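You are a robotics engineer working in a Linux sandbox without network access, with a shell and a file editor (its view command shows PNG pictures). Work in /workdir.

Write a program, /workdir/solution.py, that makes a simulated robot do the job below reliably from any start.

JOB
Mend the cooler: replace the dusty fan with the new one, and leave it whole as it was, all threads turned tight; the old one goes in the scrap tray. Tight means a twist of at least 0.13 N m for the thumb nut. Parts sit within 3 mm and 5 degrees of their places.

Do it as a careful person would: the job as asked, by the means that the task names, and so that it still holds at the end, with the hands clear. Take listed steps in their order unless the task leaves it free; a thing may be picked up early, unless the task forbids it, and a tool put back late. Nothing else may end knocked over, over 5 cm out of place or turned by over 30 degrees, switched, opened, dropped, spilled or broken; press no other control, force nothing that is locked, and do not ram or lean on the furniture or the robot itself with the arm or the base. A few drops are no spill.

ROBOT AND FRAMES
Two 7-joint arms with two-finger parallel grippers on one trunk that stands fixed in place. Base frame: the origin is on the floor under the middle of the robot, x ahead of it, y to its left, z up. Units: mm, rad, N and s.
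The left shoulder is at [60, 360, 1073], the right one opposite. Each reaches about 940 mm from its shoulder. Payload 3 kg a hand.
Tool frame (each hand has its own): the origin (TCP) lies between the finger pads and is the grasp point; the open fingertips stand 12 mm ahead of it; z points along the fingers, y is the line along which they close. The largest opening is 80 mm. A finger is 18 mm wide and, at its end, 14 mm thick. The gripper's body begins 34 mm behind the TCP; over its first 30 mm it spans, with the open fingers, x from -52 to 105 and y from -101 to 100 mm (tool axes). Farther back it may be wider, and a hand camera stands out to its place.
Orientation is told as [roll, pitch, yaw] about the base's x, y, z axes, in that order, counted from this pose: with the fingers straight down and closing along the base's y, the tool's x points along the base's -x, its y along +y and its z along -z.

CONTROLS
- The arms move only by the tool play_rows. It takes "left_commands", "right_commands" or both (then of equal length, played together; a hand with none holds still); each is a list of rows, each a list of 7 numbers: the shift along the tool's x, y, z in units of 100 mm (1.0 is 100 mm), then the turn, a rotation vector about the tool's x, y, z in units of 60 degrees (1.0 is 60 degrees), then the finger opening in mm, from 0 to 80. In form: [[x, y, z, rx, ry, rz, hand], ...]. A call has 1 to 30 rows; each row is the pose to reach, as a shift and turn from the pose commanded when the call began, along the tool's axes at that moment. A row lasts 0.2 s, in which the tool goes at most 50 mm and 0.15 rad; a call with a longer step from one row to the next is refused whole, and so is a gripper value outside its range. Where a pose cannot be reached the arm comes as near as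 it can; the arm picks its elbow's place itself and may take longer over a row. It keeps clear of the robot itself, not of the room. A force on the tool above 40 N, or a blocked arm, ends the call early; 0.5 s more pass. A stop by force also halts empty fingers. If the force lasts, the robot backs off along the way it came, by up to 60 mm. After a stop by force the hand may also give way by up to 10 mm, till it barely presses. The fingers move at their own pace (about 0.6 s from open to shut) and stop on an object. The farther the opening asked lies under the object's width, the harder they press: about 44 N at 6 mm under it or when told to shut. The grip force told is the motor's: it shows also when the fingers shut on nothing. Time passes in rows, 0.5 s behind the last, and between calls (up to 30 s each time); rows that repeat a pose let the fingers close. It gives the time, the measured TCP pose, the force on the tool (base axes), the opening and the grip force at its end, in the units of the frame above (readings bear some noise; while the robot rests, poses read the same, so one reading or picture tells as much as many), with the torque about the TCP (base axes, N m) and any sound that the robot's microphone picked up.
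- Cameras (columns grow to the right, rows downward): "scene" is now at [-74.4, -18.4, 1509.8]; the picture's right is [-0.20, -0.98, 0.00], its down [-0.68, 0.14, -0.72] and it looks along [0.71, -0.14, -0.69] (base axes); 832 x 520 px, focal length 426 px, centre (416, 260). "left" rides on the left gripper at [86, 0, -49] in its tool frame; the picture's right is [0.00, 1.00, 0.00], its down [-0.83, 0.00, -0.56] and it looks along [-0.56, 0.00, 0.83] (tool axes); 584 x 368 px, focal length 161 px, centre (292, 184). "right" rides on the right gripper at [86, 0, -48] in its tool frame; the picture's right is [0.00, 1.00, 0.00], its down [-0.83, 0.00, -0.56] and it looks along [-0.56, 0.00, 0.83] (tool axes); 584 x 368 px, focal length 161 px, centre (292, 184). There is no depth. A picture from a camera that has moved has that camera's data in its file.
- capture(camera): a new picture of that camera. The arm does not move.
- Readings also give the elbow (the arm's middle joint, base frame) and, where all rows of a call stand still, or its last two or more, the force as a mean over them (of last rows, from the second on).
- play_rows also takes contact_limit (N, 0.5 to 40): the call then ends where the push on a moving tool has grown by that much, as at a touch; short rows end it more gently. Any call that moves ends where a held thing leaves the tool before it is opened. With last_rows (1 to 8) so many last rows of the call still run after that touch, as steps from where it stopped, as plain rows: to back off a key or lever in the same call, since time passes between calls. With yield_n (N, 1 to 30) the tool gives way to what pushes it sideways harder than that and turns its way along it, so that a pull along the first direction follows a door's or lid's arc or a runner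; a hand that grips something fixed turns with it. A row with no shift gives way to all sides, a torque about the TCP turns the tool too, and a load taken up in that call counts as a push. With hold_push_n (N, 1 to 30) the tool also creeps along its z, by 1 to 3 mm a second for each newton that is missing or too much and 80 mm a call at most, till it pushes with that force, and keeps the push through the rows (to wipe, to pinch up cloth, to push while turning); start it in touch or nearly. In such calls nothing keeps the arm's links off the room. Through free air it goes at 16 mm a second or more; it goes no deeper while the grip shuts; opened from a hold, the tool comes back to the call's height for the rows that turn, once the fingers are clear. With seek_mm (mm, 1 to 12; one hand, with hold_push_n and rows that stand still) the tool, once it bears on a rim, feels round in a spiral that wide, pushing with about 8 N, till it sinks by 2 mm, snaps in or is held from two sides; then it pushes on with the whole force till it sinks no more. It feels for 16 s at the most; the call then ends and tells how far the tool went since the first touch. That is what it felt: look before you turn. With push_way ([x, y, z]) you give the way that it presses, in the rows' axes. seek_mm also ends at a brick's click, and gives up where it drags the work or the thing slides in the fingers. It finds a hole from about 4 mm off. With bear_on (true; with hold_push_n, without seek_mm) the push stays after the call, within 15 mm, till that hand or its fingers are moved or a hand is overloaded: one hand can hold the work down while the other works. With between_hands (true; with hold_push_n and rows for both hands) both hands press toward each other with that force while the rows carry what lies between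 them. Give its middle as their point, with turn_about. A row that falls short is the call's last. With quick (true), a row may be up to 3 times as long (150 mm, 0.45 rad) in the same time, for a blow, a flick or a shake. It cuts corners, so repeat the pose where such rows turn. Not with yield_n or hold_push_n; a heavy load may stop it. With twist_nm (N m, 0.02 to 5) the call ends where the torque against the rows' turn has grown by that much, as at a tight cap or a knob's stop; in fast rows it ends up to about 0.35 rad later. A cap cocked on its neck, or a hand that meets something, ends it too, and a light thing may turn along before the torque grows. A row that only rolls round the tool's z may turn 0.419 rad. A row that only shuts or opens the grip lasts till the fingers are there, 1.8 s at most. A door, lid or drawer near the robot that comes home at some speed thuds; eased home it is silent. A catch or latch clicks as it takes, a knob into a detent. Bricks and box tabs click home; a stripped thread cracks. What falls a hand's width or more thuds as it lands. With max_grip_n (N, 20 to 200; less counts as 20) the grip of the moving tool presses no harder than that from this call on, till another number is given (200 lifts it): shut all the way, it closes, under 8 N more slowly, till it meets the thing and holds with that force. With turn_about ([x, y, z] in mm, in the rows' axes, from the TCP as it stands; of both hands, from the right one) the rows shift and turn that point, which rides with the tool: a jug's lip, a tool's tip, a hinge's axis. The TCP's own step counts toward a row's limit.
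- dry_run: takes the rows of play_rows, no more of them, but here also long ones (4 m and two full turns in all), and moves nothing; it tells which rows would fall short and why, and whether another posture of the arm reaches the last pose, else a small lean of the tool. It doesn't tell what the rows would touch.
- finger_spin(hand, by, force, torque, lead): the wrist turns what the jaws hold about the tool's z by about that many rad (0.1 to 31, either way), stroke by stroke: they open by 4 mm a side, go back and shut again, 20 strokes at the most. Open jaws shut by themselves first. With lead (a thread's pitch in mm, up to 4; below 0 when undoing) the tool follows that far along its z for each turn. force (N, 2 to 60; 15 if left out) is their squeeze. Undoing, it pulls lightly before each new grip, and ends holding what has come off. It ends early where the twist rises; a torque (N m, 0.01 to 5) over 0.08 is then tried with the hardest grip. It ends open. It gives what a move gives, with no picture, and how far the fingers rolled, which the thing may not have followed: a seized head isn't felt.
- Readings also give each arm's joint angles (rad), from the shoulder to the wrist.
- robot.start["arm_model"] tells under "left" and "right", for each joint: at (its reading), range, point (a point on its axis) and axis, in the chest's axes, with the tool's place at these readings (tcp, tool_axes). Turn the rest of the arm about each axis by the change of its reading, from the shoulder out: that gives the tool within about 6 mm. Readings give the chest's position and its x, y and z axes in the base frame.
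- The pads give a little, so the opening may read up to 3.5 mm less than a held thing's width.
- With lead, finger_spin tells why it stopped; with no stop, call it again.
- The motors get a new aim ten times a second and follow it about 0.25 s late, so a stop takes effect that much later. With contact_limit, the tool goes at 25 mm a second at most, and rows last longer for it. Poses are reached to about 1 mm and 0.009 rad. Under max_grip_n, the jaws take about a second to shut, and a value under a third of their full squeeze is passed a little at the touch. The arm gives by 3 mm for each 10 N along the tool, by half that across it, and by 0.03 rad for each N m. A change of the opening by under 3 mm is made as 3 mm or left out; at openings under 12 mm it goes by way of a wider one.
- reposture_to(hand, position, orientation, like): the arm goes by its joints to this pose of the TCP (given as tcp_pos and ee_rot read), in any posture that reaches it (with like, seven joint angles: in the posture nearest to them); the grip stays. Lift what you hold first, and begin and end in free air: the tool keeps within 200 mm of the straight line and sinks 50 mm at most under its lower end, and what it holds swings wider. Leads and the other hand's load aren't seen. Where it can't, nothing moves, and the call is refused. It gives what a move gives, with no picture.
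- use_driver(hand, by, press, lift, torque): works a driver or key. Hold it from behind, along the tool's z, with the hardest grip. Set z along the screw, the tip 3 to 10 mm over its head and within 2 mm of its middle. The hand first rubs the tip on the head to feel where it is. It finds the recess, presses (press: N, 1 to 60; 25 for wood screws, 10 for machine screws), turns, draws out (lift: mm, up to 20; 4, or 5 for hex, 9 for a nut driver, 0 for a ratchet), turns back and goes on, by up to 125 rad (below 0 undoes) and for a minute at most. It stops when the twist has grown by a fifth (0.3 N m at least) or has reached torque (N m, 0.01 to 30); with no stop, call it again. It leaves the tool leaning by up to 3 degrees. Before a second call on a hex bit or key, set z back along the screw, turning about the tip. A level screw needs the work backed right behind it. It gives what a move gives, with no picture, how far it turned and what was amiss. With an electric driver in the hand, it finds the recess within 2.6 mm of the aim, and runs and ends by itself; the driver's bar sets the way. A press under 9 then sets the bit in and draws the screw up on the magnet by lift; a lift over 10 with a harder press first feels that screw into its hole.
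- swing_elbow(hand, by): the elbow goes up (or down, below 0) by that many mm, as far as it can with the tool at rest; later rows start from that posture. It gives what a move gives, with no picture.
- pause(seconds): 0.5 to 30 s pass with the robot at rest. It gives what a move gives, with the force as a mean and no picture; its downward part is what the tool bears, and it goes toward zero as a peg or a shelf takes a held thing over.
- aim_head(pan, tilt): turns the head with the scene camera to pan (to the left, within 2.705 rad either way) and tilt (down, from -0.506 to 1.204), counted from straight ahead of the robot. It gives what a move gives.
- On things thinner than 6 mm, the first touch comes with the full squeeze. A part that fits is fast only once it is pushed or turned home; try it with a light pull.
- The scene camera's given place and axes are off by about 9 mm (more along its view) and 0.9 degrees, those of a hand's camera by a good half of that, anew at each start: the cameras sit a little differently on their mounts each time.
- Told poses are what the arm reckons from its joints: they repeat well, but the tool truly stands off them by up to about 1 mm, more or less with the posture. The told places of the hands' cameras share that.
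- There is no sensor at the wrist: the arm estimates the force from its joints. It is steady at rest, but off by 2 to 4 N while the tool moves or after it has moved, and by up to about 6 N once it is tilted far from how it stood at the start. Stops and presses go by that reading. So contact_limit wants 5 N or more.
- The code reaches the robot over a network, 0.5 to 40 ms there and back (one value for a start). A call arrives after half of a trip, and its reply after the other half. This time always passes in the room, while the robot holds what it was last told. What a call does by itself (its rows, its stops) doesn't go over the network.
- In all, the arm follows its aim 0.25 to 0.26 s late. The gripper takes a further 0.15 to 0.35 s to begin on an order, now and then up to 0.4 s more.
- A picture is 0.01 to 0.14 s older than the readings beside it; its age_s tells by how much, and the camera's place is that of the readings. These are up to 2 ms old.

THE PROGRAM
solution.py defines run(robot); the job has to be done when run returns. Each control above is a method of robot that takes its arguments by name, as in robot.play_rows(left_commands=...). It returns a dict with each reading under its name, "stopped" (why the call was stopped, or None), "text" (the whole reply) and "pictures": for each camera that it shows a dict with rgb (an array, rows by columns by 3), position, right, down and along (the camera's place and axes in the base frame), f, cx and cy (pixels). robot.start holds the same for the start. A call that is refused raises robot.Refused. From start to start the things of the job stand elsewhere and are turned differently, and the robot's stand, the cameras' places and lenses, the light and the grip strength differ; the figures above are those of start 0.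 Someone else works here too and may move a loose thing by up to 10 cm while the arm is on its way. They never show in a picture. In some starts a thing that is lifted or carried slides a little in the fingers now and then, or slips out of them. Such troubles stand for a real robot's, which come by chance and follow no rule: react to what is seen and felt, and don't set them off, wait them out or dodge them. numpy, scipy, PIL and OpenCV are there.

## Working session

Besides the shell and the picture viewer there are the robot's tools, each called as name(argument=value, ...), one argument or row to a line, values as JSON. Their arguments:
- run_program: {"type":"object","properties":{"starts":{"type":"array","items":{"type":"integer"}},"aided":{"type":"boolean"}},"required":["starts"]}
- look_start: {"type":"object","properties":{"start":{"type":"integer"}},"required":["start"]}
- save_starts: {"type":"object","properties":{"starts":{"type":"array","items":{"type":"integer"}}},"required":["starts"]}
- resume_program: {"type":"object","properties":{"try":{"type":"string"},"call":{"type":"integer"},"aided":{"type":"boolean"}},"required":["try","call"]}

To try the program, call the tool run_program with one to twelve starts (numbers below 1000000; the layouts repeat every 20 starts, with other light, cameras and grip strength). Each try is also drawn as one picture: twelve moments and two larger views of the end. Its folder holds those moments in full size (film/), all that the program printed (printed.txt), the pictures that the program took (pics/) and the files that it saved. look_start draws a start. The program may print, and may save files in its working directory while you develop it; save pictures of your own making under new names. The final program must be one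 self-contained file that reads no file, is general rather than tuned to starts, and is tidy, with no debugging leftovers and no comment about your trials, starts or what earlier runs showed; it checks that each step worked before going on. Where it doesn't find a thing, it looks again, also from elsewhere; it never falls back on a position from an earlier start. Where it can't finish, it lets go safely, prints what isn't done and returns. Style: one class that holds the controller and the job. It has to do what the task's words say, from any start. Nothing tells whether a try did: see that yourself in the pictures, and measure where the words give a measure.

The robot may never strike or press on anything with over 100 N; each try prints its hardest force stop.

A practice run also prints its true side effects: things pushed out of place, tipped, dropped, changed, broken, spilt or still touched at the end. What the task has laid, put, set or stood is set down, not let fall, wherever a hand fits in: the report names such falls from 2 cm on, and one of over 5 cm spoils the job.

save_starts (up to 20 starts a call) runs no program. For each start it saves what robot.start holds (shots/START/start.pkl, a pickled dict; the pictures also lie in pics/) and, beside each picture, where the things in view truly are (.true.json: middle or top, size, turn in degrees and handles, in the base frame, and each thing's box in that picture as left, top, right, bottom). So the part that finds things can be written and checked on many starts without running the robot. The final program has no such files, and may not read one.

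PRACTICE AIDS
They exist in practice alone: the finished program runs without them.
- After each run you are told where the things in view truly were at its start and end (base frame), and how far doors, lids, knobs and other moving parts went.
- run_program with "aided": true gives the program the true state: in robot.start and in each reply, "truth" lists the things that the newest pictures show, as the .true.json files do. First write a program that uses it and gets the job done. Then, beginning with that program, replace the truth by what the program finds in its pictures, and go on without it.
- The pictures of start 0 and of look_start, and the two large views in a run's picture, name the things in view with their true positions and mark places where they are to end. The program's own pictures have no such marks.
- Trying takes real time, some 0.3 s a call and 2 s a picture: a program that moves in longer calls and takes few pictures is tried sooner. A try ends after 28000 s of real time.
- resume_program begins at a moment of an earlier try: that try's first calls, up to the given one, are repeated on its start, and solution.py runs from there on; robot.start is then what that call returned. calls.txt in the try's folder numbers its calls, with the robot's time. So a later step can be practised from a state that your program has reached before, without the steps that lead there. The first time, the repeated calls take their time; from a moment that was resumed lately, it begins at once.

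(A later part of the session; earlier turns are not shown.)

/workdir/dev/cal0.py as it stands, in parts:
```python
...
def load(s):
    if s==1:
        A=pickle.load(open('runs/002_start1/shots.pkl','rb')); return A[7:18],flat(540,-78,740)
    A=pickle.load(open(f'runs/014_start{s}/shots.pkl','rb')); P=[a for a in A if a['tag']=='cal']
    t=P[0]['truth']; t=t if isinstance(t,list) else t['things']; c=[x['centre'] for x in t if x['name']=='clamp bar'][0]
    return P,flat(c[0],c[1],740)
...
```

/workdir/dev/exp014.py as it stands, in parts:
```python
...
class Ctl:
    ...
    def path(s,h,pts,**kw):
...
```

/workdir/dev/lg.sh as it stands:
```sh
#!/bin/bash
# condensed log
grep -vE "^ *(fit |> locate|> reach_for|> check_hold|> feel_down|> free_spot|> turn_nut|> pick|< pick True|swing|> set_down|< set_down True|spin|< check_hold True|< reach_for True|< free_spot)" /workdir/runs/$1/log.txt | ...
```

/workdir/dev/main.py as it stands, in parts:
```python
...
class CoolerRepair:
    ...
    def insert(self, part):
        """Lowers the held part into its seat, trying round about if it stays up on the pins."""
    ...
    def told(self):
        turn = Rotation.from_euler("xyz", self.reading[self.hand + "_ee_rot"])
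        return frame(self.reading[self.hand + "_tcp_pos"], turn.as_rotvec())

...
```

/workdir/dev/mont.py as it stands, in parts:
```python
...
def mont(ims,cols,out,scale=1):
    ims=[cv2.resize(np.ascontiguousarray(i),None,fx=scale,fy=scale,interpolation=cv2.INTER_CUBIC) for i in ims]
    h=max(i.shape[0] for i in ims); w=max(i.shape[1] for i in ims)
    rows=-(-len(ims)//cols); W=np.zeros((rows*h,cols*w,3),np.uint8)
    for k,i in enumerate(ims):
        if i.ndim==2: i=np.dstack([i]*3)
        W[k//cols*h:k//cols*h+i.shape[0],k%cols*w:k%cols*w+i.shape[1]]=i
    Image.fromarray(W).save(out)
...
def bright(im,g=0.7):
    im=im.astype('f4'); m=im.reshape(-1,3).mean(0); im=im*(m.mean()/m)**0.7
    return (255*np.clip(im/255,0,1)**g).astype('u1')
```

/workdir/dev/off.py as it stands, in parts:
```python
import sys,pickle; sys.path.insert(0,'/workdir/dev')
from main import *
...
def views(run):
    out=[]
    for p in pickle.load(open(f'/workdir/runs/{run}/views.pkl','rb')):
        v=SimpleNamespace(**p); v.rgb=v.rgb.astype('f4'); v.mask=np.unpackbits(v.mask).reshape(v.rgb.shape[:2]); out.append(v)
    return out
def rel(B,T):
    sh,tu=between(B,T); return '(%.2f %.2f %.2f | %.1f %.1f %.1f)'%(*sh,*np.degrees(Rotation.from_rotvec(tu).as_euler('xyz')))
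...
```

```bash
cd /workdir && sed -n 325,695p dev/main.py
```

```text
        self.new_fan = thing("new fan", NEW_FAN, FAN_GRIPS, self.old_fan.seat, seat_gap=66,
                             catch=9, play=0.8)
        self.tray = thing("scrap tray", TRAY, [(place(-40, 0, 110), 64)], turns=(0, pi), top=21)
        self.things = [*self.nuts, self.bar, self.pipe, self.old_fan, self.new_fan, self.tray]

    # ------------------------------------------------------------------------------------ the job

    def run(self):
        steps = [("find the cooler, the new fan and the tray", self.get_bearings)]
        steps += [(f"take off the {part.name}", self.take_off, part)
                  for part in (*self.nuts, self.bar, self.pipe)]
        steps += [("put the dusty fan in the scrap tray", self.scrap, self.old_fan)]
        steps += [(f"fit the {part.name}", self.put_on, part)
                  for part in (self.new_fan, self.pipe, self.bar)]
        steps += [(f"tighten the {nut.name}", self.screw_on, nut) for nut in self.nuts[::-1]]
        steps += [("check the whole", self.inspect)]
        try:
            while steps:
                _, action, *arguments = steps[0]
                action(*arguments)
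                steps.pop(0)
            print("Done: the cooler has its new fan and the dusty one lies in the scrap tray.")
        except (RuntimeError, self.robot.Refused) as trouble:
            print(f"Stopped: {trouble}. Not done: {'; '.join(step[0] for step in steps)}.")
        try:
            self.withdraw()
        except (RuntimeError, self.robot.Refused) as trouble:
            print(f"The hand is not back at rest: {trouble}.")

    def get_bearings(self):
        self.hand = "left"
        self.change_to("right")
        self.find_board()
        self.calibrate()
        for part in (*self.nuts, self.bar, self.pipe, self.old_fan):
            part.pose = self.board @ part.seat
        view = self.survey()
        for sought in (self.tray, self.new_fan):
            self.hunt(sought, view)

    def take_off(self, part):
        """Takes a part off the board, undoing it if it is a nut, and lays it on the table."""
        self.survey()
        for _ in range(TRIES):
            self.locate(part)
            if self.lies_free(part):
                return
            if self.pick(part):
                self.lay_aside(part)
        raise RuntimeError(f"the {part.name} would not come off")

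    def scrap(self, part):
        self.survey()
        for _ in range(TRIES):
            self.locate(self.tray)
            self.locate(part)
            if self.in_tray(part):
                return
            if self.pick(part):
                spots = [self.tray.pose @ place(0, 0, TRAY_FLOOR, turn - heading(part.held))
                         for turn in self.tray.turns]
                spot = min(spots, key=lambda pose: self.strain(pose @ part.held))
                if self.hand != "right" or not self.set_down(part, spot):
                    self.lay_aside(part)
        raise RuntimeError(f"the {part.name} did not get into the tray")

    def put_on(self, part):
        """Brings a part to its seat; one that won't go in is laid down and gripped afresh."""
        self.survey()
        for _ in range(TRIES):
            self.locate(part)
            if self.seated(part, part.thread):
                return
            lay_flat = self.lies_free(part)
            if self.pick(part):
                fit_grip = lay_flat and self.hand == "right" and self.load_width == part.grips[0][1]
                if not (fit_grip and self.insert(part)):
                    self.lay_aside(part)
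        raise RuntimeError(f"the {part.name} would not go into its place")

    def screw_on(self, nut):
        for _ in range(3):
            self.put_on(nut)
            tight = self.reach_for(nut, STROKE / 2) and self.tighten(nut)
            self.locate(nut)
            if tight and self.seated(nut):
                return
            if tight:
                self.take_off(nut)
        raise RuntimeError(f"the {nut.name} did not come tight")

    def inspect(self):
        for part in (*self.nuts, self.pipe, self.new_fan):
            self.locate(part)
            if not self.seated(part):
                raise RuntimeError(f"the {part.name} is out of its place")
        self.scrap(self.old_fan)

    def withdraw(self):
        """Sets down whatever is still held and takes the hand away."""
        if self.load:
            part, pose = self.load, self.aim[self.hand]
            self.feel_down(above(pose, -self.height(pose @ inv(part.held))), np.inf)
            self.release(part, part.seat_gap)
        self.rest()

    def seated(self, part, rise=0):
        shift, turn = between(self.board @ part.seat, part.pose)
        turned = min(abs((turn[2] + same + pi) % (2 * pi) - pi) for same in part.turns)
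        return (norm(shift[:2]) < 2.7 and -1.8 < shift[2] < rise + 1.8
                and part.pose[2, 2] > np.cos(0.06) and (turned < 0.06 or part.thread > 0))

    def lies_free(self, part):
        return not self.skyline(part, part.pose, 0).any()

    def in_tray(self, part):
        points = apply(inv(self.tray.pose) @ part.pose, part.shape[:, :3])
        return (abs(points) < TRAY[:, :3].max(0)).all()

    # ----------------------------------------------------------------------------------- handling

    def choose_grip(self, part):
        """The hand, turn, grip, width and opening that suit a part best as it lies."""
        if part.seat is not None and self.seated(part, part.thread):
            turn = min(part.turns, key=lambda t: -np.cos(heading(part.pose) + t - heading(self.board)))
            return "right", turn, *part.grips[0], part.seat_gap

        options = []
        for hand, turn, (grip, width), spare, lift in product(SHOULDERS, part.turns, part.grips,
                                                              (16, 7), (0, 3.5, 6.5)):
            grip, gap = above(grip, lift), width + spare
            if lift > 0 and grip[2, 3] - FINGERTIP > part.top - 2.9:
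                continue
            pose = part.pose @ place(0, 0, 0, turn) @ grip
            fingers = [(x, side * (gap / 2 + y), -FINGERTIP)
                       for x, y, side in product((-9, -3, 3, 9), (0, 5, 10, 15), (-1, 1))]
            tops = self.skyline(part, pose, 1, fingers)
            clash = np.clip(tops - self.height(pose) + FINGERTIP, 0, 10).mean()
            failures = sum(3 + 6 * (gap == tried and pose[2, 3] < failed[2, 3] + 2)
                           for failed, tried in self.failed_grips
                           if apart(pose, failed) < 5 and abs(pose[:2, 1] @ failed[:2, 1]) > 0.9)
            cost = (self.strain(pose, hand) + 15 * (hand != "right") + self.crowding(pose) / 4
                    + 3 * (clash > 0) + 4 * clash + failures
                    + 2.5 * (width != part.grips[0][1]) + (spare < 16) + lift / 3)
            options.append((cost, hand, turn, grip, width, gap))
        return min(options, key=lambda option: option[0])[1:]

    def reach_for(self, part, roll=0.0):
        """Brings the open fingers down round a part. False if they meet something on the way."""
        hand, turn, part.held, self.load_width, gap = self.choose_grip(part)
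        part.pose = part.pose @ place(0, 0, 0, turn)
        pose = part.pose @ part.held @ place(0, 0, 0, roll)
        self.change_to(hand)
        self.travel(above(pose, 20), gap)
        self.settle(above(pose, 20))
        if self.move([pose], step=3, contact_limit=8):
            return True
        self.failed_grips.append((pose, gap))
        self.move([above(pose, 30)], step=10)
        return False

    def pick(self, part):
        """Grips a part and lifts it free with a light pull. False if it is not in the hand then."""
        threaded = part.thread > 0 and self.seated(part, part.thread)
        if threaded and self.seated(part):
            part.pose[2, 3] = (self.board @ part.seat)[2, 3]
        if not self.reach_for(part, -STROKE / 2 * threaded):
            return False
        gap = self.jaws[self.hand]
        if threaded:
            self.turn_nut(part, 1, self.strokes_to(part, part.thread) + 7)
            self.move([self.aim[self.hand] @ place(0, 0, 0, STROKE / 2)])
        self.set_jaws(0)
        self.load = part
        if self.holding() and self.check_hold(part):
            lifted = self.move([above(self.aim[self.hand], 8)], step=1.5, contact_limit=8)
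            if lifted and self.holding():
                return True
        self.failed_grips.append((part.pose @ part.held, gap))
        self.release(part, gap)
        return False

    def check_hold(self, part):
        """Works out how a part lies in the shut fingers, which centre it and square it up."""
        shift, _ = between(part.pose @ part.held, self.told())
        part.held = part.held @ place(shift[0], 0, shift[2])
        expected = self.told() @ inv(part.held)
        pose, quality = fit([self.look()], part.shape, expected, (3, 3, 0.01, 1e-4, 1e-4, 0.01))
        return self.hand != "right" or (quality > 0.35 and apart(pose, expected) < 2.5)

    def holding(self):
        if self.load and abs(self.reading[self.hand + "_width"] - self.load_width + 1) > 2.5:
            part, self.load = self.load, None
            pose = self.told() @ inv(part.held)
            part.pose = above(pose, min(0, np.median(self.skyline(part, pose, 0)) - self.height(pose)))
        return self.load is not None

    def release(self, part, gap):
        part.pose, self.load = self.told() @ inv(part.held), None
        self.set_jaws(gap)
        self.move([above(self.aim[self.hand], 30)], step=10)

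    def carry(self, part, target):
        """Carries a part to a place over the target, only as high as things on the way ask."""
        start, end = self.spell(self.aim[self.hand]), self.spell(target @ part.held)
        count = int(max(norm(end[:2] - start[:2]) / 15, abs(end[3] - start[3]) / 0.1)) + 2
        hands = [place(*row) for row in np.linspace(start, end, count)]
        loads = [pose @ inv(part.held) for pose in hands]
        needs = [max(self.skyline(part, pose, 20).max() + 8, 26) for pose in loads]
        path = [above(hands[k], max(needs[max(0, k - 1):k + 2]) - self.height(loads[k]))
                for k in range(count)]
        arrived = self.move(path, step=20)
        return self.holding() and arrived

    def feel_down(self, pose, slow):
        """Lowers the hand till it bears on something; gives its height over the pose then."""
        height = self.aim[self.hand][2, 3] - pose[2, 3]
        pose = above(self.aim[self.hand], -height)
        while height > -5:
            steps = []
            while height > -5 and len(steps) < 30:
                height -= 4 if height > slow + 4 else 1.5
                steps.append((above(pose, height), self.jaws[self.hand]))
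            if not self.play(steps, contact_limit=7):
                break
        return self.told()[2, 3] - pose[2, 3]

    def set_down(self, part, spot):
        """Sets the held part down at a spot. False if it is lost or something is in the way."""
        if not self.carry(part, spot):
            return False
        gap = self.feel_down(spot @ part.held, 8)
        if not self.holding() or gap > 7:
            return False
        self.release(part, self.load_width + 12)
        return True

    def lay_aside(self, part):
        """Lays the held part on a free spot of the table. If it is lost, the hand only opens."""
        tried = []
        while self.holding():
            if len(tried) == 4:
                raise RuntimeError(f"the {part.name} could not be laid down")
            tried.append(self.free_spot(part, tried))
            self.set_down(part, tried[-1])

    def insert(self, part):
        """Lowers the held part into its seat, trying round about if it stays up on the pins."""
        seat = above(self.board @ part.seat, part.thread)
        if not self.carry(part, seat):
            return False
        for x, y in PECKS[:7 if part.rock > 0.01 else None]:
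            pose = seat @ place(x * part.play, y * part.play, 0) @ part.held
            self.settle(above(pose, part.catch + 6))
            gap = self.feel_down(pose, np.inf)
            if not self.holding():
                return False
            if gap < 0.55 * part.catch:
                self.release(part, part.seat_gap)
                return True
            self.move([above(pose, part.catch + 6)], step=5)
        return False

    def strokes_to(self, nut, rise):
        now = between(self.board @ nut.seat, nut.pose)[0][2]
        return round(abs(rise - now) / PITCH * 2 * pi / STROKE)

    def turn_nut(self, nut, way, strokes):
        """Turns a nut by short strokes that keep the fingers off the bar: way 1 undoes it."""
        seat, squeeze = self.board @ nut.seat, 12 if way > 0 else 15
        for _ in range(0, strokes, 3):
            start, steps, rise = self.aim[self.hand], [], 0
            for _ in range(3):
                now = between(seat, nut.pose)[0][2]
                lead = np.clip(now + way * PITCH * STROKE / 2 / pi, 0, nut.thread) - now
                steps += [(start @ place(0, 0, rise + lead * k / 3, way * STROKE * k / 3), squeeze)
                          for k in range(4)]
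                rise, nut.pose = rise + lead, above(nut.pose, lead)
                steps += [(start @ place(0, 0, rise, way * STROKE * k / 3), nut.seat_gap)
                          for k in range(3, -1, -1)]
            if not self.play(steps):
                raise RuntimeError(f"the hand met something while it turned the {nut.name}")

    def tighten(self, nut):
        """Runs a nut down, then turns it till the wrist feels the twist. True if it did."""
        self.turn_nut(nut, -1, self.strokes_to(nut, 0) - 4)
        start, tight = self.aim[self.hand], False
        for twist in [TIGHT[0]] * 18 + [TIGHT[1]] * 3:
            self.move([start])
            self.reading = self.robot.finger_spin(hand=self.hand, by=STROKE, force=25,
                                                  torque=twist, lead=PITCH)
            self.adopt_reading()
            tight = "rose to the torque" in (self.reading["stopped"] or "")
            if tight:
                break
        self.move([above(self.aim[self.hand], 30)], step=10)
        return tight

    # -------------------------------------------------------------------------------------- sight

    def look(self):
        """A picture of the working hand's camera, with that hand masked out."""
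        picture = self.robot.capture(camera=self.hand)["pictures"][self.hand]
        axes = Rotation.from_matrix(np.array([picture[k] for k in ("right", "down", "along")]).T)
        view = SimpleNamespace(
            rgb=np.asarray(picture["rgb"], np.float32), focal=picture["f"],
            camera=frame(picture["position"], axes.as_rotvec()) @ self.mount[self.hand],
            centre=np.array([picture["cx"], picture["cy"]]) - 0.5,
            mask=np.ones(np.shape(picture["rgb"])[:2], np.uint8))
        half = self.reading[self.hand + "_width"] / 2
        hulls = [[(x, y, z) for x in (-22, 30) for y in (-104, 104) for z in (33, 45)]]
        for side in (-1, 1):
            hulls.append([(x, side * (half + y), z) for x in (-10, 10) for y in (0.5, 16)
                          for z in (-13, 12)])
            hulls.append([(x, side * (half + y), z) for x in (-13, 12)
                          for y, z in ((5, 5), (19, 5), (12, 45), (46, 45))])
        for hull in hulls:
            pixels = project(view, apply(self.told(), hull)).round().astype(np.int32)
            cv2.fillConvexPoly(view.mask, cv2.convexHull(pixels), 0)
        return view

    def look_from(self, pose, jaws=80):
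        """A picture from a pose, or from nearer the shoulder if the hand has no room there."""
        self.change_to("right")
        for _ in range(40):
            out = np.r_[pose[:2, 3] - SHOULDERS["right"], 0]
            if norm(out) < REACH[0]:
                pose = frame(out * 8 / norm(out)) @ pose
            elif norm(out) > REACH[1] or self.crowding(pose) > 0:
                pose = frame(-out * 8 / norm(out)) @ pose
        self.travel(pose, jaws)
        return self.look()

    def find_board(self):
        for x, y in OVERVIEWS:
            view = self.look_from(place(x, y, TABLE_GUESS + 260))
            guess = search(view, BOARD, (x + 120, y, TABLE_GUESS), 280,
                           np.arange(-0.6, 0.61, 0.1), 3, 1)[0]
            view = self.look_from(guess @ place(-20, -40, 160))
            poses = search(view, BOARD, guess[:3, 3], 45,
                           heading(guess) + np.arange(-0.12, 0.13, 0.04), 1.5, 2)
            pose, quality = best_fit([view], BOARD_MARKS, poses, (5, 5, 8, 0.02, 0.02, 0.05))
            if quality > GOOD_FIT:
                self.board = place(*pose[:2, 3], TABLE_GUESS, heading(pose))
                return
        raise RuntimeError("the cooler is not in sight")

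    def calibrate(self):
        """Finds the board's pose and the camera's true seat on the hand, from views all round."""
        views, traces = [], []
        for spot in CALIBRATION_VIEWS:
            view = self.look_from(self.board @ place(*spot))
            poses = [search(view, BOARD_MARKS, above(self.board, z)[:3, 3], 32,
                            heading(self.board) + np.array([-0.04, 0, 0.04]), 1, 1)[0]
                     for z in (-10, 0, 10)]
            pose, quality = best_fit([view], BOARD_MARKS, poses, (5, 5, 8, 0.02, 0.02, 0.05))
            if quality > GOOD_FIT:
                views.append(view)
                traces.append(trace(view, BOARD_MARKS, pose, 2))
        if len(views) < 5:
            raise RuntimeError("the cooler could not be measured")

        def residuals(x):
            error, board = frame(x[:3], x[3:6]), self.board @ place(*x[6:])
            return np.concatenate([
                misfit(SimpleNamespace(**{**vars(view), "camera": view.camera @ error}), edges, board)
                for view, edges in zip(views, traces)])

        for outlier in (5, 1, 0.5, 0.5):
            step = solve(residuals, (5, 5, 8, 0.02, 0.02, 0.02, 8, 8, 5, 0.04), outlier)
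            self.mount["right"] = self.mount["right"] @ frame(step[:3], step[3:6])
```

```bash
cd /workdir && grep -nE "tray" -A12 runs/021_start39/log.txt | cut -c1-170 | head -80; ls runs/021_start39 runs/021_start39/film
```

```text
36: > hunt scrap tray view t=50
37-   fit [10] (7.1 -267.7 -0.3 | 0.4 0.4 -0.3) q 0.83
38-   fit [10] (1.0 -262.9 -0.0 | -0.0 -0.0 -89.7) q 0.46
39-   fit [10] (1.0 -271.2 0.0 | -0.1 -0.3 -90.2) q 0.47
40-   fit [10] (-3.9 -252.3 13.8 | 0.5 0.1 0.4) q 0.47
41-   fit [10] (-4.0 -244.2 13.9 | -0.0 0.1 0.3) q 0.24
42-   fit [10] (-3.9 -258.7 13.8 | 0.3 0.2 0.2) q 0.46
43-   fit [10] (-12.6 -238.5 25.9 | 0.0 0.0 0.2) q 0.44
44-   fit [10] (-12.7 -222.7 26.0 | -0.0 0.0 0.5) q 0.20
45-   fit [10] (-12.6 -251.1 26.0 | 0.0 0.1 0.1) q 0.44
46- < hunt  ('(7.1 -267.7 -0.3 | 0.4 0.4 -0.3)', [])
47- > hunt new fan view t=50
48-   fit [10] (160.1 189.3 -0.0 | -0.0 -0.1 -157.2) q 0.67
--
178:   > locate scrap tray t=401
179-     fit [38, 39] (7.5 -267.5 -0.9 | 0.2 0.4 0.3) q 0.83
180-     fit [38, 39] (7.5 -267.5 -0.9 | 0.3 0.4 0.3) q 0.83
181-   < locate  ('(7.5 -267.5 -0.9 | 0.2 0.4 0.3)', [])
182-   > locate dusty fan t=406
183-     swing (39, -272.0) -> (0, -309.9) None tcp moved [-0.3 -0.4  1.3] dt 1.3
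184-     fit [40, 41] (-36.4 -93.9 14.2 | -0.0 -0.4 -0.3) q 0.93
185-     fit [40, 41] (-36.4 -93.9 14.2 | -0.0 -0.4 -0.3) q 0.93
186-   < locate  ('(-36.4 -93.9 14.2 | -0.0 -0.4 -0.3)', [])
187-   > pick dusty fan t=412
188-     > reach_for dusty fan -0.00 t=412
189-     < reach_for True ('right', '(-27.8 -93.6 28.7 | -0.2 -0.3 -0.5)')
190-     > check_hold dusty fan t=420
--
198:   > locate scrap tray t=430
199-     fit [43, 44] (7.4 -267.6 -0.9 | 0.2 0.5 0.2) q 0.85
200-     fit [43, 44] (7.4 -267.6 -0.9 | 0.2 0.5 0.2) q 0.85
201-   < locate  ('(7.4 -267.6 -0.9 | 0.2 0.5 0.2)', [])
202-   > locate dusty fan t=433
203-     fit [45, 46] (7.7 -266.8 -0.0 | -0.0 -0.0 7.4) q 0.06
204-     fit [45, 46] (-1.3 -281.3 4.0 | -0.0 0.0 -16.1) q 0.07
205-     fit [45, 46] (-2.8 -283.3 11.0 | -6.6 15.1 -12.3) q 0.10
206-     fit [45, 46] (-7.9 -279.9 25.0 | -19.4 12.8 -13.8) q 0.04
207-     fit [45, 46] (0.4 -281.1 3.1 | 3.3 -5.5 -18.1) q 0.08
208-     fit [45, 46] (-7.1 -280.0 20.7 | -18.1 -3.3 -15.0) q 0.05
209-     fit [45, 46] (-7.5 -278.1 25.0 | -9.4 17.7 -16.1) q 0.07
210-     fit [45, 46] (-3.0 -279.6 18.4 | -14.9 -1.6 -18.2) q 0.07
--
418:     > locate scrap tray t=1058
419-       fit [95, 96] (7.2 -267.9 -1.1 | 0.0 0.6 0.4) q 0.85
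420-       fit [95, 96] (7.2 -267.8 -1.1 | 0.0 0.6 0.4) q 0.85
421-     < locate  ('(7.2 -267.9 -1.1 | 0.0 0.6 0.4)', [])
422-     > locate dusty fan t=1064
423-       fit [97, 98] (22.2 -241.9 4.7 | 0.0 -0.3 1.9) q 0.96
424-       fit [97, 98] (22.2 -241.9 4.7 | 0.0 -0.3 1.9) q 0.96
425-     < locate  ('(22.2 -241.9 4.7 | 0.0 -0.3 1.9)', [])
426- > withdraw t=1069
427- END t 1072.7 cpu 17.949428885000003 calls 516 pics 99 elbow y -373.0
runs/021_start39:
calls.txt
film
film.png
log.txt
pics
printed.txt
solution.py
views.pkl

runs/021_start39/film:
00_0s.png
01_40s.png
02_75s.png
03_112s.png
04_172s.png
05_251s.png
06_354s.png
07_488s.png
08_682s.png
09_808s.png
10_952s.png
11_1073s.png
```

```bash
cd /workdir && dev/lg.sh 021_start39 150 | sed -n 1,200p
```

```text
> find_board t=5
< find_board  (array([ 542.26, -124.4 ,  740.  ]), np.float64(-0.0043062800536072966))
> calibrate t=12
< calibrate  (array([ 539.47, -128.07,  740.3 ]), np.float64(0.0012), array([-5.28, -0.07, -7.63]), array([-0.78,  0.75, -0.42]))
> hunt scrap tray view t=50
< hunt  ('(7.1 -267.7 -0.3 | 0.4 0.4 -0.3)', [])
> hunt new fan view t=50
< hunt  ('(160.1 189.3 -0.0 | -0.0 -0.1 -157.2)', [])
> take_off left thumb nut t=61
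< locate  ('(0.2 30.1 33.7 | -0.0 -0.0 0.0)', [])
> lay_aside left thumb nut t=184
< feel_down -0.40 ('(-0.1 110.1 14.1 | -0.0 -0.3 90.2)', [-0.6, 0.4, 2.3], 17.0)
< locate  ('(-0.2 110.0 -0.3 | -0.0 0.0 0.2)', [])
> take_off right thumb nut t=196
< locate  ('(0.0 -30.0 34.3 | 0.1 -0.0 -0.0)', [])
> lay_aside right thumb nut t=317
< feel_down -0.30 ('(70.0 110.3 13.8 | -0.2 0.0 90.2)', [-0.8, 0.3, 1.8], 16.7)
< locate  ('(70.0 110.0 -0.3 | 0.0 0.0 0.0)', [])
> take_off clamp bar t=330
< locate  ('(0.2 -0.7 30.0 | 0.0 0.0 -0.3)', [])
> lay_aside clamp bar t=351
< feel_down -0.80 ('(-60.3 140.0 16.3 | -0.1 -0.2 90.1)', [-1.3, 0.5, 1.2], 4.8)
< locate  ('(-60.3 140.6 0.2 | 0.1 0.0 -0.0)', [])
> take_off heat pipe t=364
< locate  ('(0.5 -0.0 14.5 | 0.9 -0.8 -0.4)', [])
> lay_aside heat pipe t=383
< feel_down 0.19 ('(-153.8 -26.1 21.7 | 0.3 -0.1 89.3)', [0.9, 1.4, -0.7], 8.2)
< locate  ('(-180.0 0.4 -1.4 | -0.6 -0.7 -1.1)', [])
> scrap dusty fan t=396
< locate  ('(7.5 -267.5 -0.9 | 0.2 0.4 0.3)', [])
< locate  ('(-36.4 -93.9 14.2 | -0.0 -0.4 -0.3)', [])
< feel_down 1.15 ('(16.1 -268.0 18.8 | -0.2 0.2 -0.2)', [0.0, 0.4, 1.0], 53.0)
< locate  ('(7.4 -267.6 -0.9 | 0.2 0.5 0.2)', [])
> hunt dusty fan view [0] t=438
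< hunt  ('(24.9 -242.5 0.2 | -0.1 -0.3 0.7)', [])
< locate  ('(22.2 -241.8 4.4 | -0.0 -0.2 2.1)', [])
> put_on new fan t=448
> hunt new fan view [0] t=457
< hunt  ('(158.4 187.5 -0.4 | 0.2 0.1 114.2)', [])
< locate  ('(158.1 187.4 -0.2 | 0.0 0.4 114.2)', [])
> insert new fan t=476
< feel_down -0.20 ('(-27.9 -94.0 29.4 | -0.0 0.1 -0.2)', [0.1, -0.4, 1.2], 53.0)
< insert True 
< locate  ('(-35.8 -94.1 14.3 | -0.1 0.5 -0.0)', [])
> put_on heat pipe t=496
< locate  ('(-179.9 0.3 -1.2 | -0.4 -1.2 -1.1)', [])
> insert heat pipe t=514
< feel_down 0.65 ('(27.4 -26.2 35.4 | -0.2 -0.2 89.8)', [-1.0, 0.2, -1.2], 8.5)
< insert True 
< locate  ('(0.5 0.7 14.7 | 1.4 0.0 -0.8)', [])
> put_on clamp bar t=530
< locate  ('(-60.2 140.4 0.3 | 0.1 0.0 0.0)', [])
> insert clamp bar t=551
< feel_down 0.90 ('(0.5 1.0 48.0 | 0.1 -0.4 89.9)', [-1.1, -0.7, 1.1], 4.8)
< insert True 
< locate  ('(0.6 -0.0 30.0 | 0.0 0.0 -0.2)', [])
> screw_on right thumb nut t=567
> put_on right thumb nut t=567
< locate  ('(70.0 109.8 -0.1 | 0.0 0.0 0.0)', [])
> insert right thumb nut t=587
< feel_down 0.34 ('(0.2 -30.9 53.5 | 0.0 0.0 90.1)', [-0.3, 0.3, 1.0], 16.7)
< insert True 
< locate  ('(0.0 -30.4 38.5 | 0.0 0.0 0.1)', [])
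> tighten right thumb nut t=608
< tighten True 
< locate  ('(0.2 -30.2 34.5 | 0.1 0.0 0.1)', [])
> screw_on left thumb nut t=849
> put_on left thumb nut t=849
< locate  ('(-0.2 109.9 -0.1 | 0.0 0.0 0.0)', [])
> insert left thumb nut t=867
< feel_down 0.31 ('(0.3 29.5 52.8 | 0.1 -0.1 90.1)', [-0.6, -1.1, 2.7], 17.0)
< insert True 
< locate  ('(0.2 29.7 38.2 | -0.1 -0.0 0.1)', [])
> tighten left thumb nut t=886
< tighten True 
< locate  ('(0.1 30.1 33.6 | -0.1 -0.0 0.1)', [])
> inspect t=1034
< locate  ('(0.1 30.1 33.4 | -0.0 -0.0 0.1)', [])
< locate  ('(0.1 -30.4 34.7 | 0.1 0.0 0.0)', [])
< locate  ('(0.7 0.3 14.6 | 0.6 -0.3 -0.6)', [])
< locate  ('(-36.2 -94.5 14.3 | -0.1 0.2 0.2)', [])
> scrap dusty fan t=1055
< locate  ('(7.2 -267.9 -1.1 | 0.0 0.6 0.4)', [])
< locate  ('(22.2 -241.9 4.7 | 0.0 -0.3 1.9)', [])
> withdraw t=1069
END t 1072.7 cpu 17.949428885000003 calls 516 pics 99 elbow y -373.0
```

View /workdir/runs/021_start39/film.png

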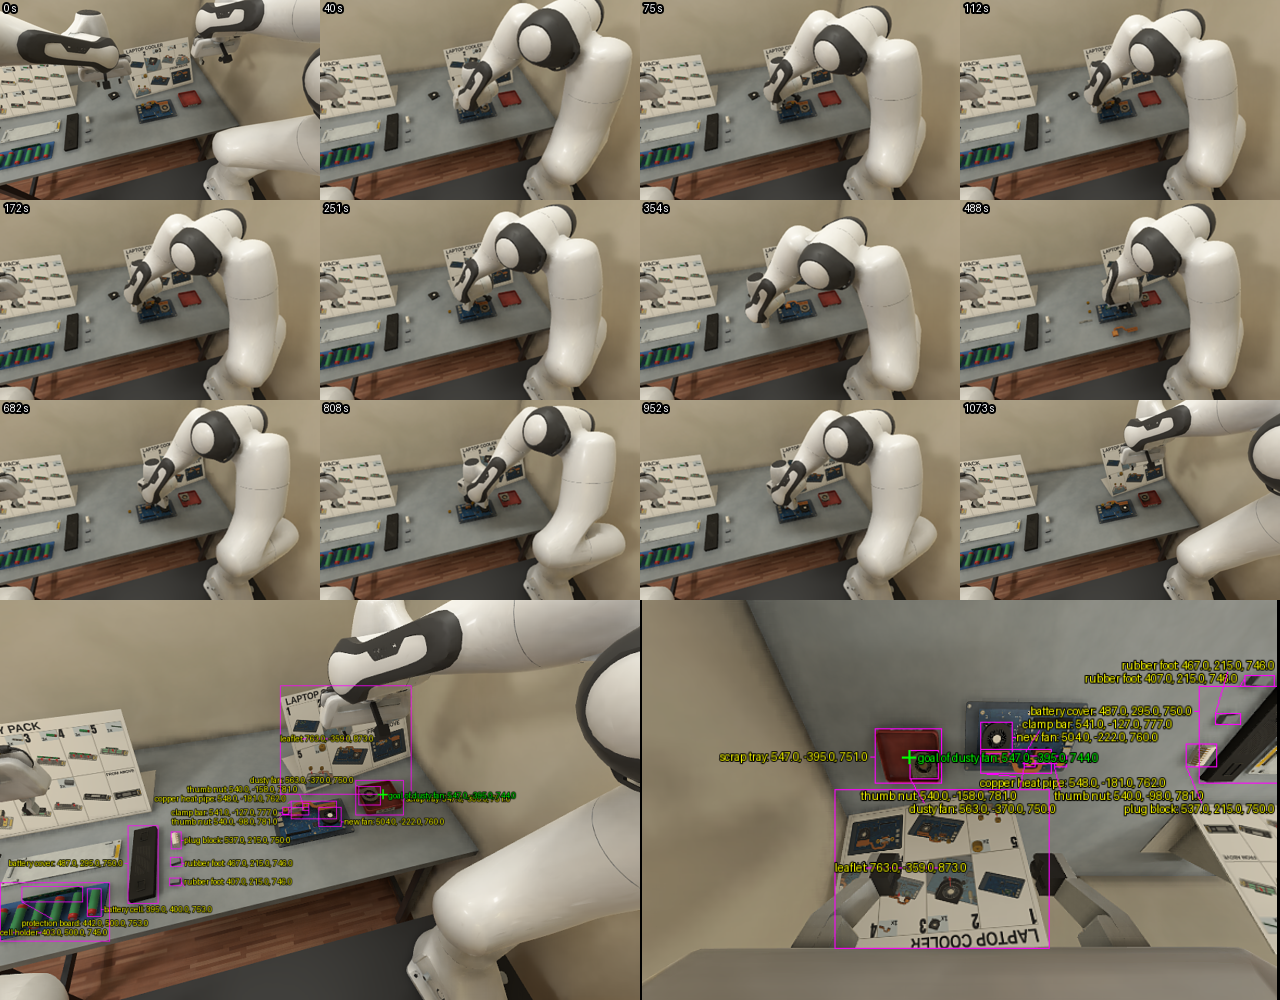

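```bash
cd /workdir && cat > /tmp/a1.py <<'E'
import sys; sys.path.insert(0,'/workdir/dev')
from off import *
V=views('021_start39')
sv=[i for i,v in enumerate(V) if v.told[2,3]>990]
print([(i,round(V[i].time)) for i in sv])
ims=[]
for i in sv+[43,44,45,46]:
    im=bright(V[i].rgb).copy(); cv2.putText(im,'%d t=%d'%(i,V[i].time),(5,20),0,.7,(255,255,0),2); ims.append(im)
mont(ims,4,'/workdir/v/a1.png',0.62)
E
python /tmp/a1.py
```

```text
[(0, 10), (10, 50), (13, 66), (19, 201), (25, 335), (31, 368), (37, 401), (50, 452), (58, 499), (64, 535), (70, 572), (78, 854), (94, 1058)]
```

View /workdir/v/a1.png

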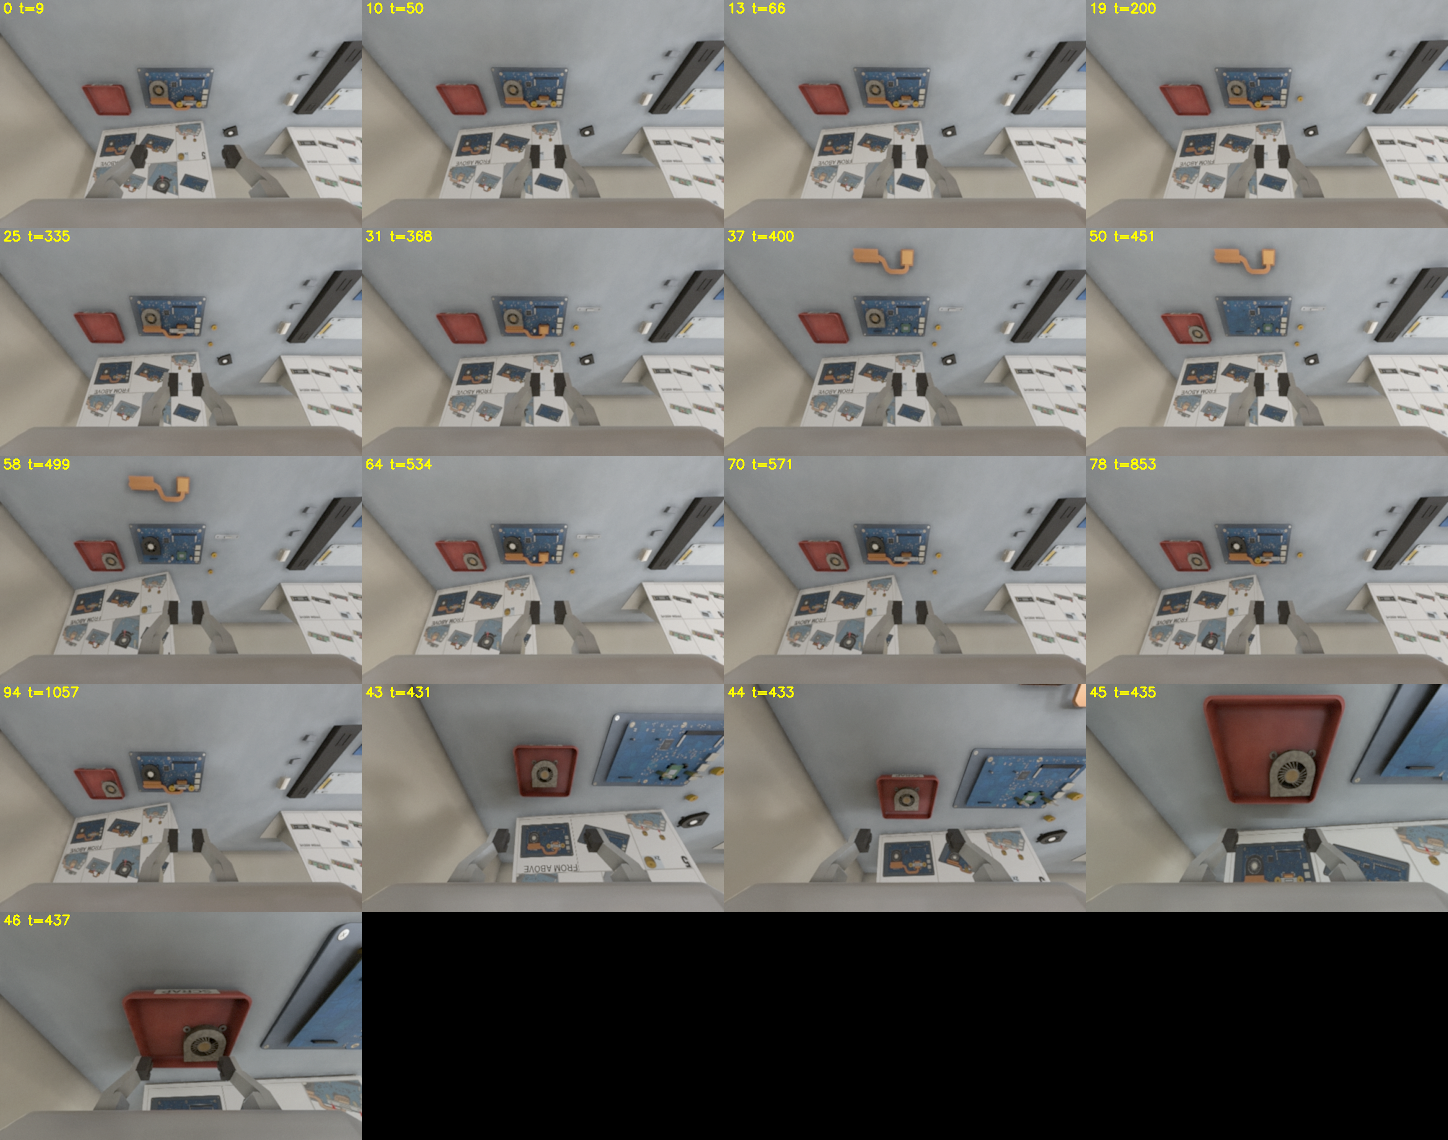

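```bash
cd /workdir && cat > /tmp/a1.py <<'E'
import sys; sys.path.insert(0,'/workdir/dev')
from off import *
V=views('021_start39')
ims=[]
for i in range(50,59):
    print(i, round(V[i].time), rel(V[i].board,V[i].told))
    im=bright(V[i].rgb).copy(); cv2.putText(im,'%d t=%d'%(i,V[i].time),(5,20),0,.7,(255,255,0),2); ims.append(im)
mont(ims,3,'/workdir/v/a1.png',0.8)
E
python /tmp/a1.py; awk '$0 ~ /./' runs/021_start39/calls.txt | sed -n '1,3p'; grep -nE "^ *(2[0-9][0-9])" runs/021_start39/calls.txt | awk '{print}' | cut -c1-150 | sed -n 30,80p; cat runs/021_start39/printed.txt
```

```text
50 452 (-59.77 1.44 259.10 | -0.2 0.2 -0.5)
51 455 (186.97 196.45 68.10 | -0.1 0.1 22.6)
52 457 (153.95 185.69 42.80 | -0.1 0.1 22.6)
53 464 (134.72 240.81 69.90 | 0.1 -0.1 114.4)
54 466 (154.96 194.78 44.20 | 0.1 -0.1 114.4)
55 474 (155.06 194.98 15.30 | 0.1 0.0 114.5)
56 494 (21.82 -94.06 83.80 | 0.0 -0.1 -0.2)
57 496 (-28.48 -94.40 58.60 | 0.0 -0.1 -0.2)
58 499 (-60.17 -0.16 260.20 | 0.2 -0.1 0.0)
1 0.8 s play_rows
2 3.1 s play_rows
3 4.0 s reposture_to
229:229 441.5 s play_rows
230:230 441.5 s capture
231:231 444.6 s play_rows
232:232 445.7 s play_rows
233:233 445.7 s capture
234:234 446.6 s play_rows
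235:235 447.8 s play_rows
236:236 447.8 s capture
237:237 450.4 s play_rows
238:238 451.5 s play_rows
239:239 451.6 s capture
240:240 454.1 s play_rows
241:241 455.2 s play_rows
242:242 455.2 s capture
243:243 456.0 s play_rows
244:244 457.1 s play_rows
245:245 457.1 s capture
246:246 461.6 s play_rows
247:247 463.0 s reposture_to
248:248 464.1 s play_rows
249:249 464.1 s capture
250:250 465.4 s play_rows
251:251 466.5 s play_rows
252:252 466.6 s capture
253:253 467.7 s play_rows
254:254 468.5 s play_rows
255:255 469.2 s play_rows
256:256 469.9 s play_rows
257:257 470.6 s play_rows
258:258 472.6 s play_rows
259:259 474.2 s play_rows
260:260 474.2 s capture
261:261 475.9 s play_rows
262:262 481.5 s play_rows
263:263 482.6 s play_rows
264:264 483.3 s play_rows
265:265 484.0 s play_rows
266:266 484.8 s play_rows
267:267 488.0 s play_rows
268:268 489.1 s play_rows
269:269 490.2 s play_rows
270:270 491.4 s play_rows
271:271 492.9 s reposture_to
272:272 494.0 s play_rows
273:273 494.0 s capture
274:274 494.9 s play_rows
275:275 496.1 s play_rows
276:276 496.1 s capture
277:277 497.9 s play_rows
278:278 499.0 s play_rows
279:279 499.0 s capture
Done: the cooler has its new fan and the dusty one lies in the scrap tray.
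```

View /workdir/v/a1.png

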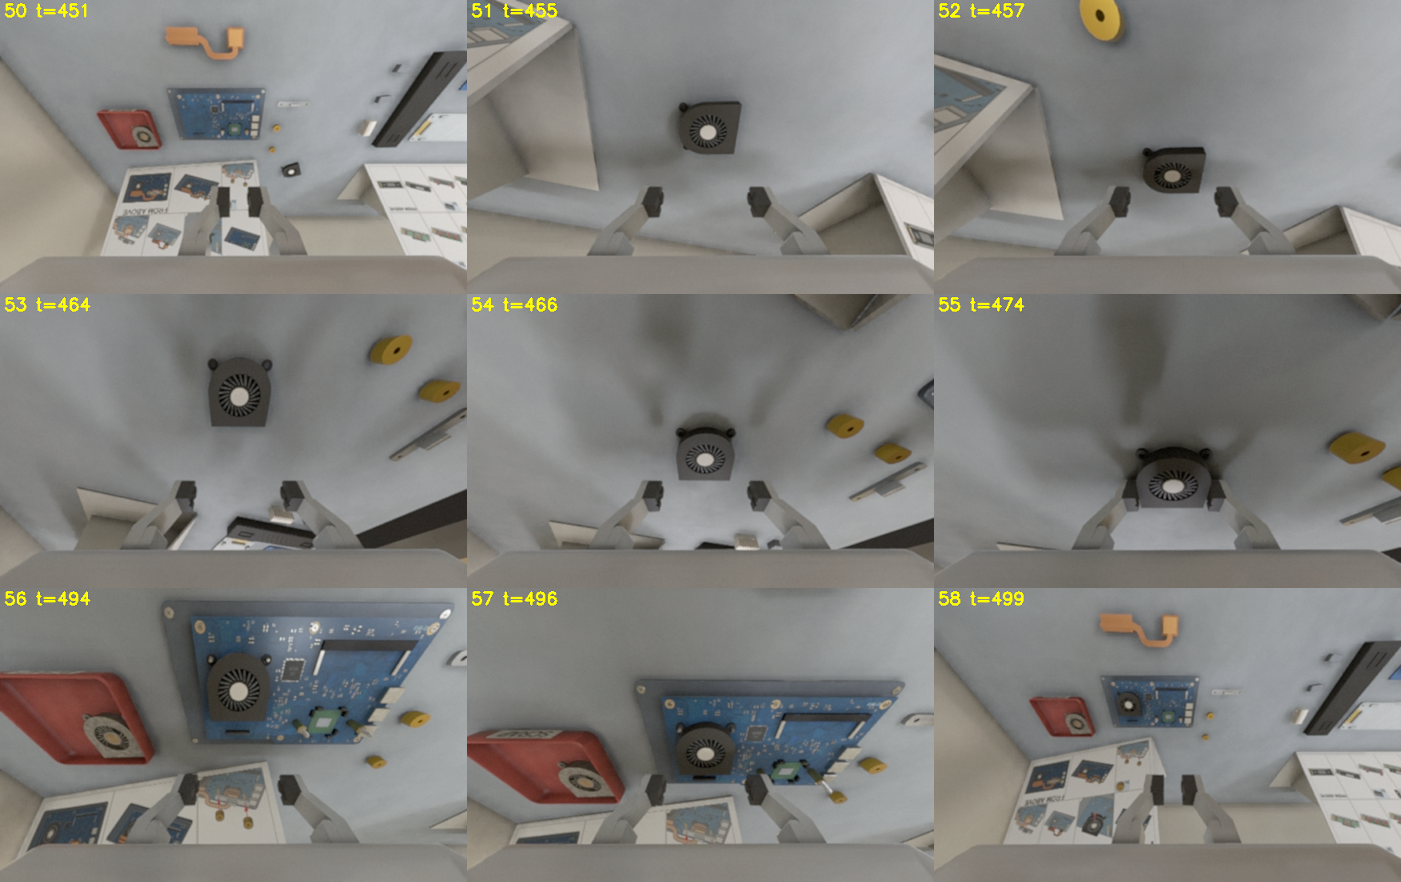

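```bash
cd /workdir && ls shots | tr '\n' ' '; ls shots/19 shots/19/pics; python - <<'E'
import json,glob,numpy as np
f=glob.glob('/workdir/shots/19/**/*scene*.true.json',recursive=True)[0]
d=json.load(open(f)); T=d if isinstance(d,list) else d['things']
for t in T:
    if 'leaf' in t['name'] or 'fan' in t['name']: print(t)
for s in range(20):
    th={}
    for f in glob.glob(f'/workdir/shots/{s}/**/*.true.json',recursive=True):
        d=json.load(open(f)); T=d if isinstance(d,list) else d['things']
        for t in T: th[(t['name'],tuple(np.round(t.get('centre',t.get('top',[0]))).tolist()))]=t
    nuts=[t for k,t in th.items() if 'clamp bar' in k[0]]
    if not nuts: print(s,'no bar'); continue
    b=np.array(nuts[0]['centre'][:2])
    out=[]
    for k,t in th.items():
        if 'leaf' in k[0] or 'new fan' in k[0] or 'tray' in k[0]: out.append((k[0][:7],np.round(np.array(t['centre'][:2])-b).astype(int).tolist(),round(t['yaw'])))
    print(s,np.round(b),sorted(out))
E
```

```text
0 1 10 11 12 13 14 15 16 17 18 19 2 3 4 5 6 7 8 9 shots/19:
pics
start.pkl

shots/19/pics:
000_left.json
000_left.png
000_left.true.json
000_right.json
000_right.png
000_right.true.json
000_scene.json
000_scene.png
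000_scene.true.json
{'name': 'new fan', 'centre': [698.0, 60.0, 746.0], 'size': [54.0, 58.0, 12.0], 'yaw': 24.0, 'tilt': 0, 'foot_top_z': [740.0, 752.0], 'box': [299, 242, 324, 260]}
{'name': 'dusty fan', 'centre': [504.0, -222.0, 760.0], 'size': [54.0, 58.0, 12.0], 'yaw': -90.0, 'tilt': 0, 'foot_top_z': [754.0, 766.0], 'box': [404, 261, 427, 281]}
{'name': 'leaflet', 'centre': [759.0, -262.0, 873.0], 'size': [420.0, 193.0, 265.0], 'yaw': -83.0, 'tilt': 0, 'foot_top_z': [740.0, 1005.0], 'box': [325, 125, 471, 255]}Traceback (most recent call last):
  File "<stdin>", line 16, in <module>
KeyError: 'centre'
```

```bash
cd /workdir && python - <<'E'
import json,glob,numpy as np
for s in range(20):
    th={}
    for f in glob.glob(f'/workdir/shots/{s}/**/*.true.json',recursive=True):
        d=json.load(open(f)); T=d if isinstance(d,list) else d['things']
        for t in T:
            if 'centre' in t: th[(t['name'],tuple(np.round(t['centre']).tolist()))]=t
    nuts=[t for k,t in th.items() if 'clamp bar' in k[0]]
    if not nuts: print(s,'no bar'); continue
    b=np.array(nuts[0]['centre'][:2])
    out=[]
    for k,t in th.items():
        if 'leaf' in k[0] or 'new fan' in k[0] or 'tray' in k[0]: out.append((k[0][:7],np.round(np.array(t['centre'][:2])-b).astype(int).tolist(),round(t['yaw']+90))+((t['size'],) if 'leaf' in k[0] and s<3 else ()))
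    print(s,np.round(b),sorted(out))
    if s in (0,19): print('    ',[(k[0],np.round(np.array(t['centre'][:2])-b).astype(int).tolist(),t['size'][2]) for k,t in th.items()])
E
```

```text
0 [790. -78.] [('new fan', [-73, 139], 229), ('scrap t', [7, -267], 0)]
     [('new fan', [-73, 139], 12.0), ('copper heat pipe', [8, -53], 16.0), ('clamp bar', [0, 0], 13.0), ('thumb nut', [0, 30], 13.0), ('thumb nut', [0, -30], 13.0), ('dusty fan', [-36, -94], 12.0), ('rubber foot', [-133, 343], 12.0), ('rubber foot', [-73, 343], 12.0), ('plug block', [-3, 343], 20.0), ('scrap tray', [7, -267], 22.0), ('battery cover', [-53, 423], 21.0), ('battery cell', [-145, 528], 18.0)]
1 [540. -78.] [('leaflet', [226, -94], 2, [420.0, 193.0, 265.0]), ('new fan', [-77, 138], -60), ('scrap t', [7, -267], 0)]
2 [590. -78.] [('leaflet', [204, -135], 7, [420.0, 193.0, 265.0]), ('new fan', [-158, -11], 186), ('scrap t', [7, -267], 0)]
3 [690. -78.] [('new fan', [-152, 81], 58), ('scrap t', [7, -267], 0)]
4 [540. -78.] [('leaflet', [279, -47], 6), ('new fan', [2, 162], 246), ('scrap t', [7, -267], 0)]
5 [ 590. -128.] [('leaflet', [295, -45], 5), ('new fan', [-37, 212], -72), ('scrap t', [7, -267], 0)]
6 [590. -78.] [('leaflet', [242, -33], 6), ('new fan', [-95, 193], 14), ('scrap t', [7, -267], 0)]
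7 [540. -78.] [('leaflet', [218, -164], -8), ('new fan', [43, 240], 55), ('scrap t', [7, -267], 0)]
8 [690. -78.] [('new fan', [12, 209], 174), ('scrap t', [7, -267], 0)]
9 [590. -78.] [('leaflet', [202, -50], 4), ('new fan', [-24, 238], 200), ('scrap t', [7, -267], 0)]
10 [ 690. -178.] [('new fan', [-53, 163], 190), ('scrap t', [7, -267], 0)]
11 [590. -78.] [('leaflet', [229, -6], -9), ('new fan', [-85, 229], 59), ('scrap t', [7, -267], 0)]
12 [540. -78.] [('leaflet', [287, -166], -7), ('new fan', [110, 150], 199), ('scrap t', [7, -267], 0)]
13 [490. -78.] [('leaflet', [265, -181], 3), ('new fan', [90, -124], -53), ('scrap t', [7, -267], 0)]
14 [490. -78.] [('leaflet', [266, 10], -4), ('new fan', [-156, -141], 105), ('scrap t', [7, -267], 0)]
15 [ 540. -128.] [('new fan', [83, -18], 192), ('scrap t', [7, -267], 0)]
16 [ 640. -128.] [('leaflet', [235, -99], 1), ('new fan', [-39, 206], 42), ('scrap t', [7, -267], 0)]
17 [640. -78.] [('new fan', [-31, 203], 63), ('scrap t', [7, -267], 0)]
18 [ 540. -128.] [('new fan', [-15, 136], -48), ('scrap t', [7, -267], 0)]
19 [ 540. -128.] [('leaflet', [219, -134], 7), ('new fan', [158, 188], 114), ('scrap t', [7, -267], 0)]
     [('new fan', [158, 188], 12.0), ('copper heat pipe', [8, -53], 16.0), ('clamp bar', [0, 0], 13.0), ('thumb nut', [0, 30], 13.0), ('thumb nut', [0, -30], 13.0), ('dusty fan', [-36, -94], 12.0), ('plug block', [-3, 343], 20.0), ('rubber foot', [-73, 343], 12.0), ('rubber foot', [-133, 343], 12.0), ('battery cover', [-53, 423], 21.0), ('scrap tray', [7, -267], 22.0), ('battery cell', [-145, 528], 18.0), ('leaflet', [219, -134], 265.0)]
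```

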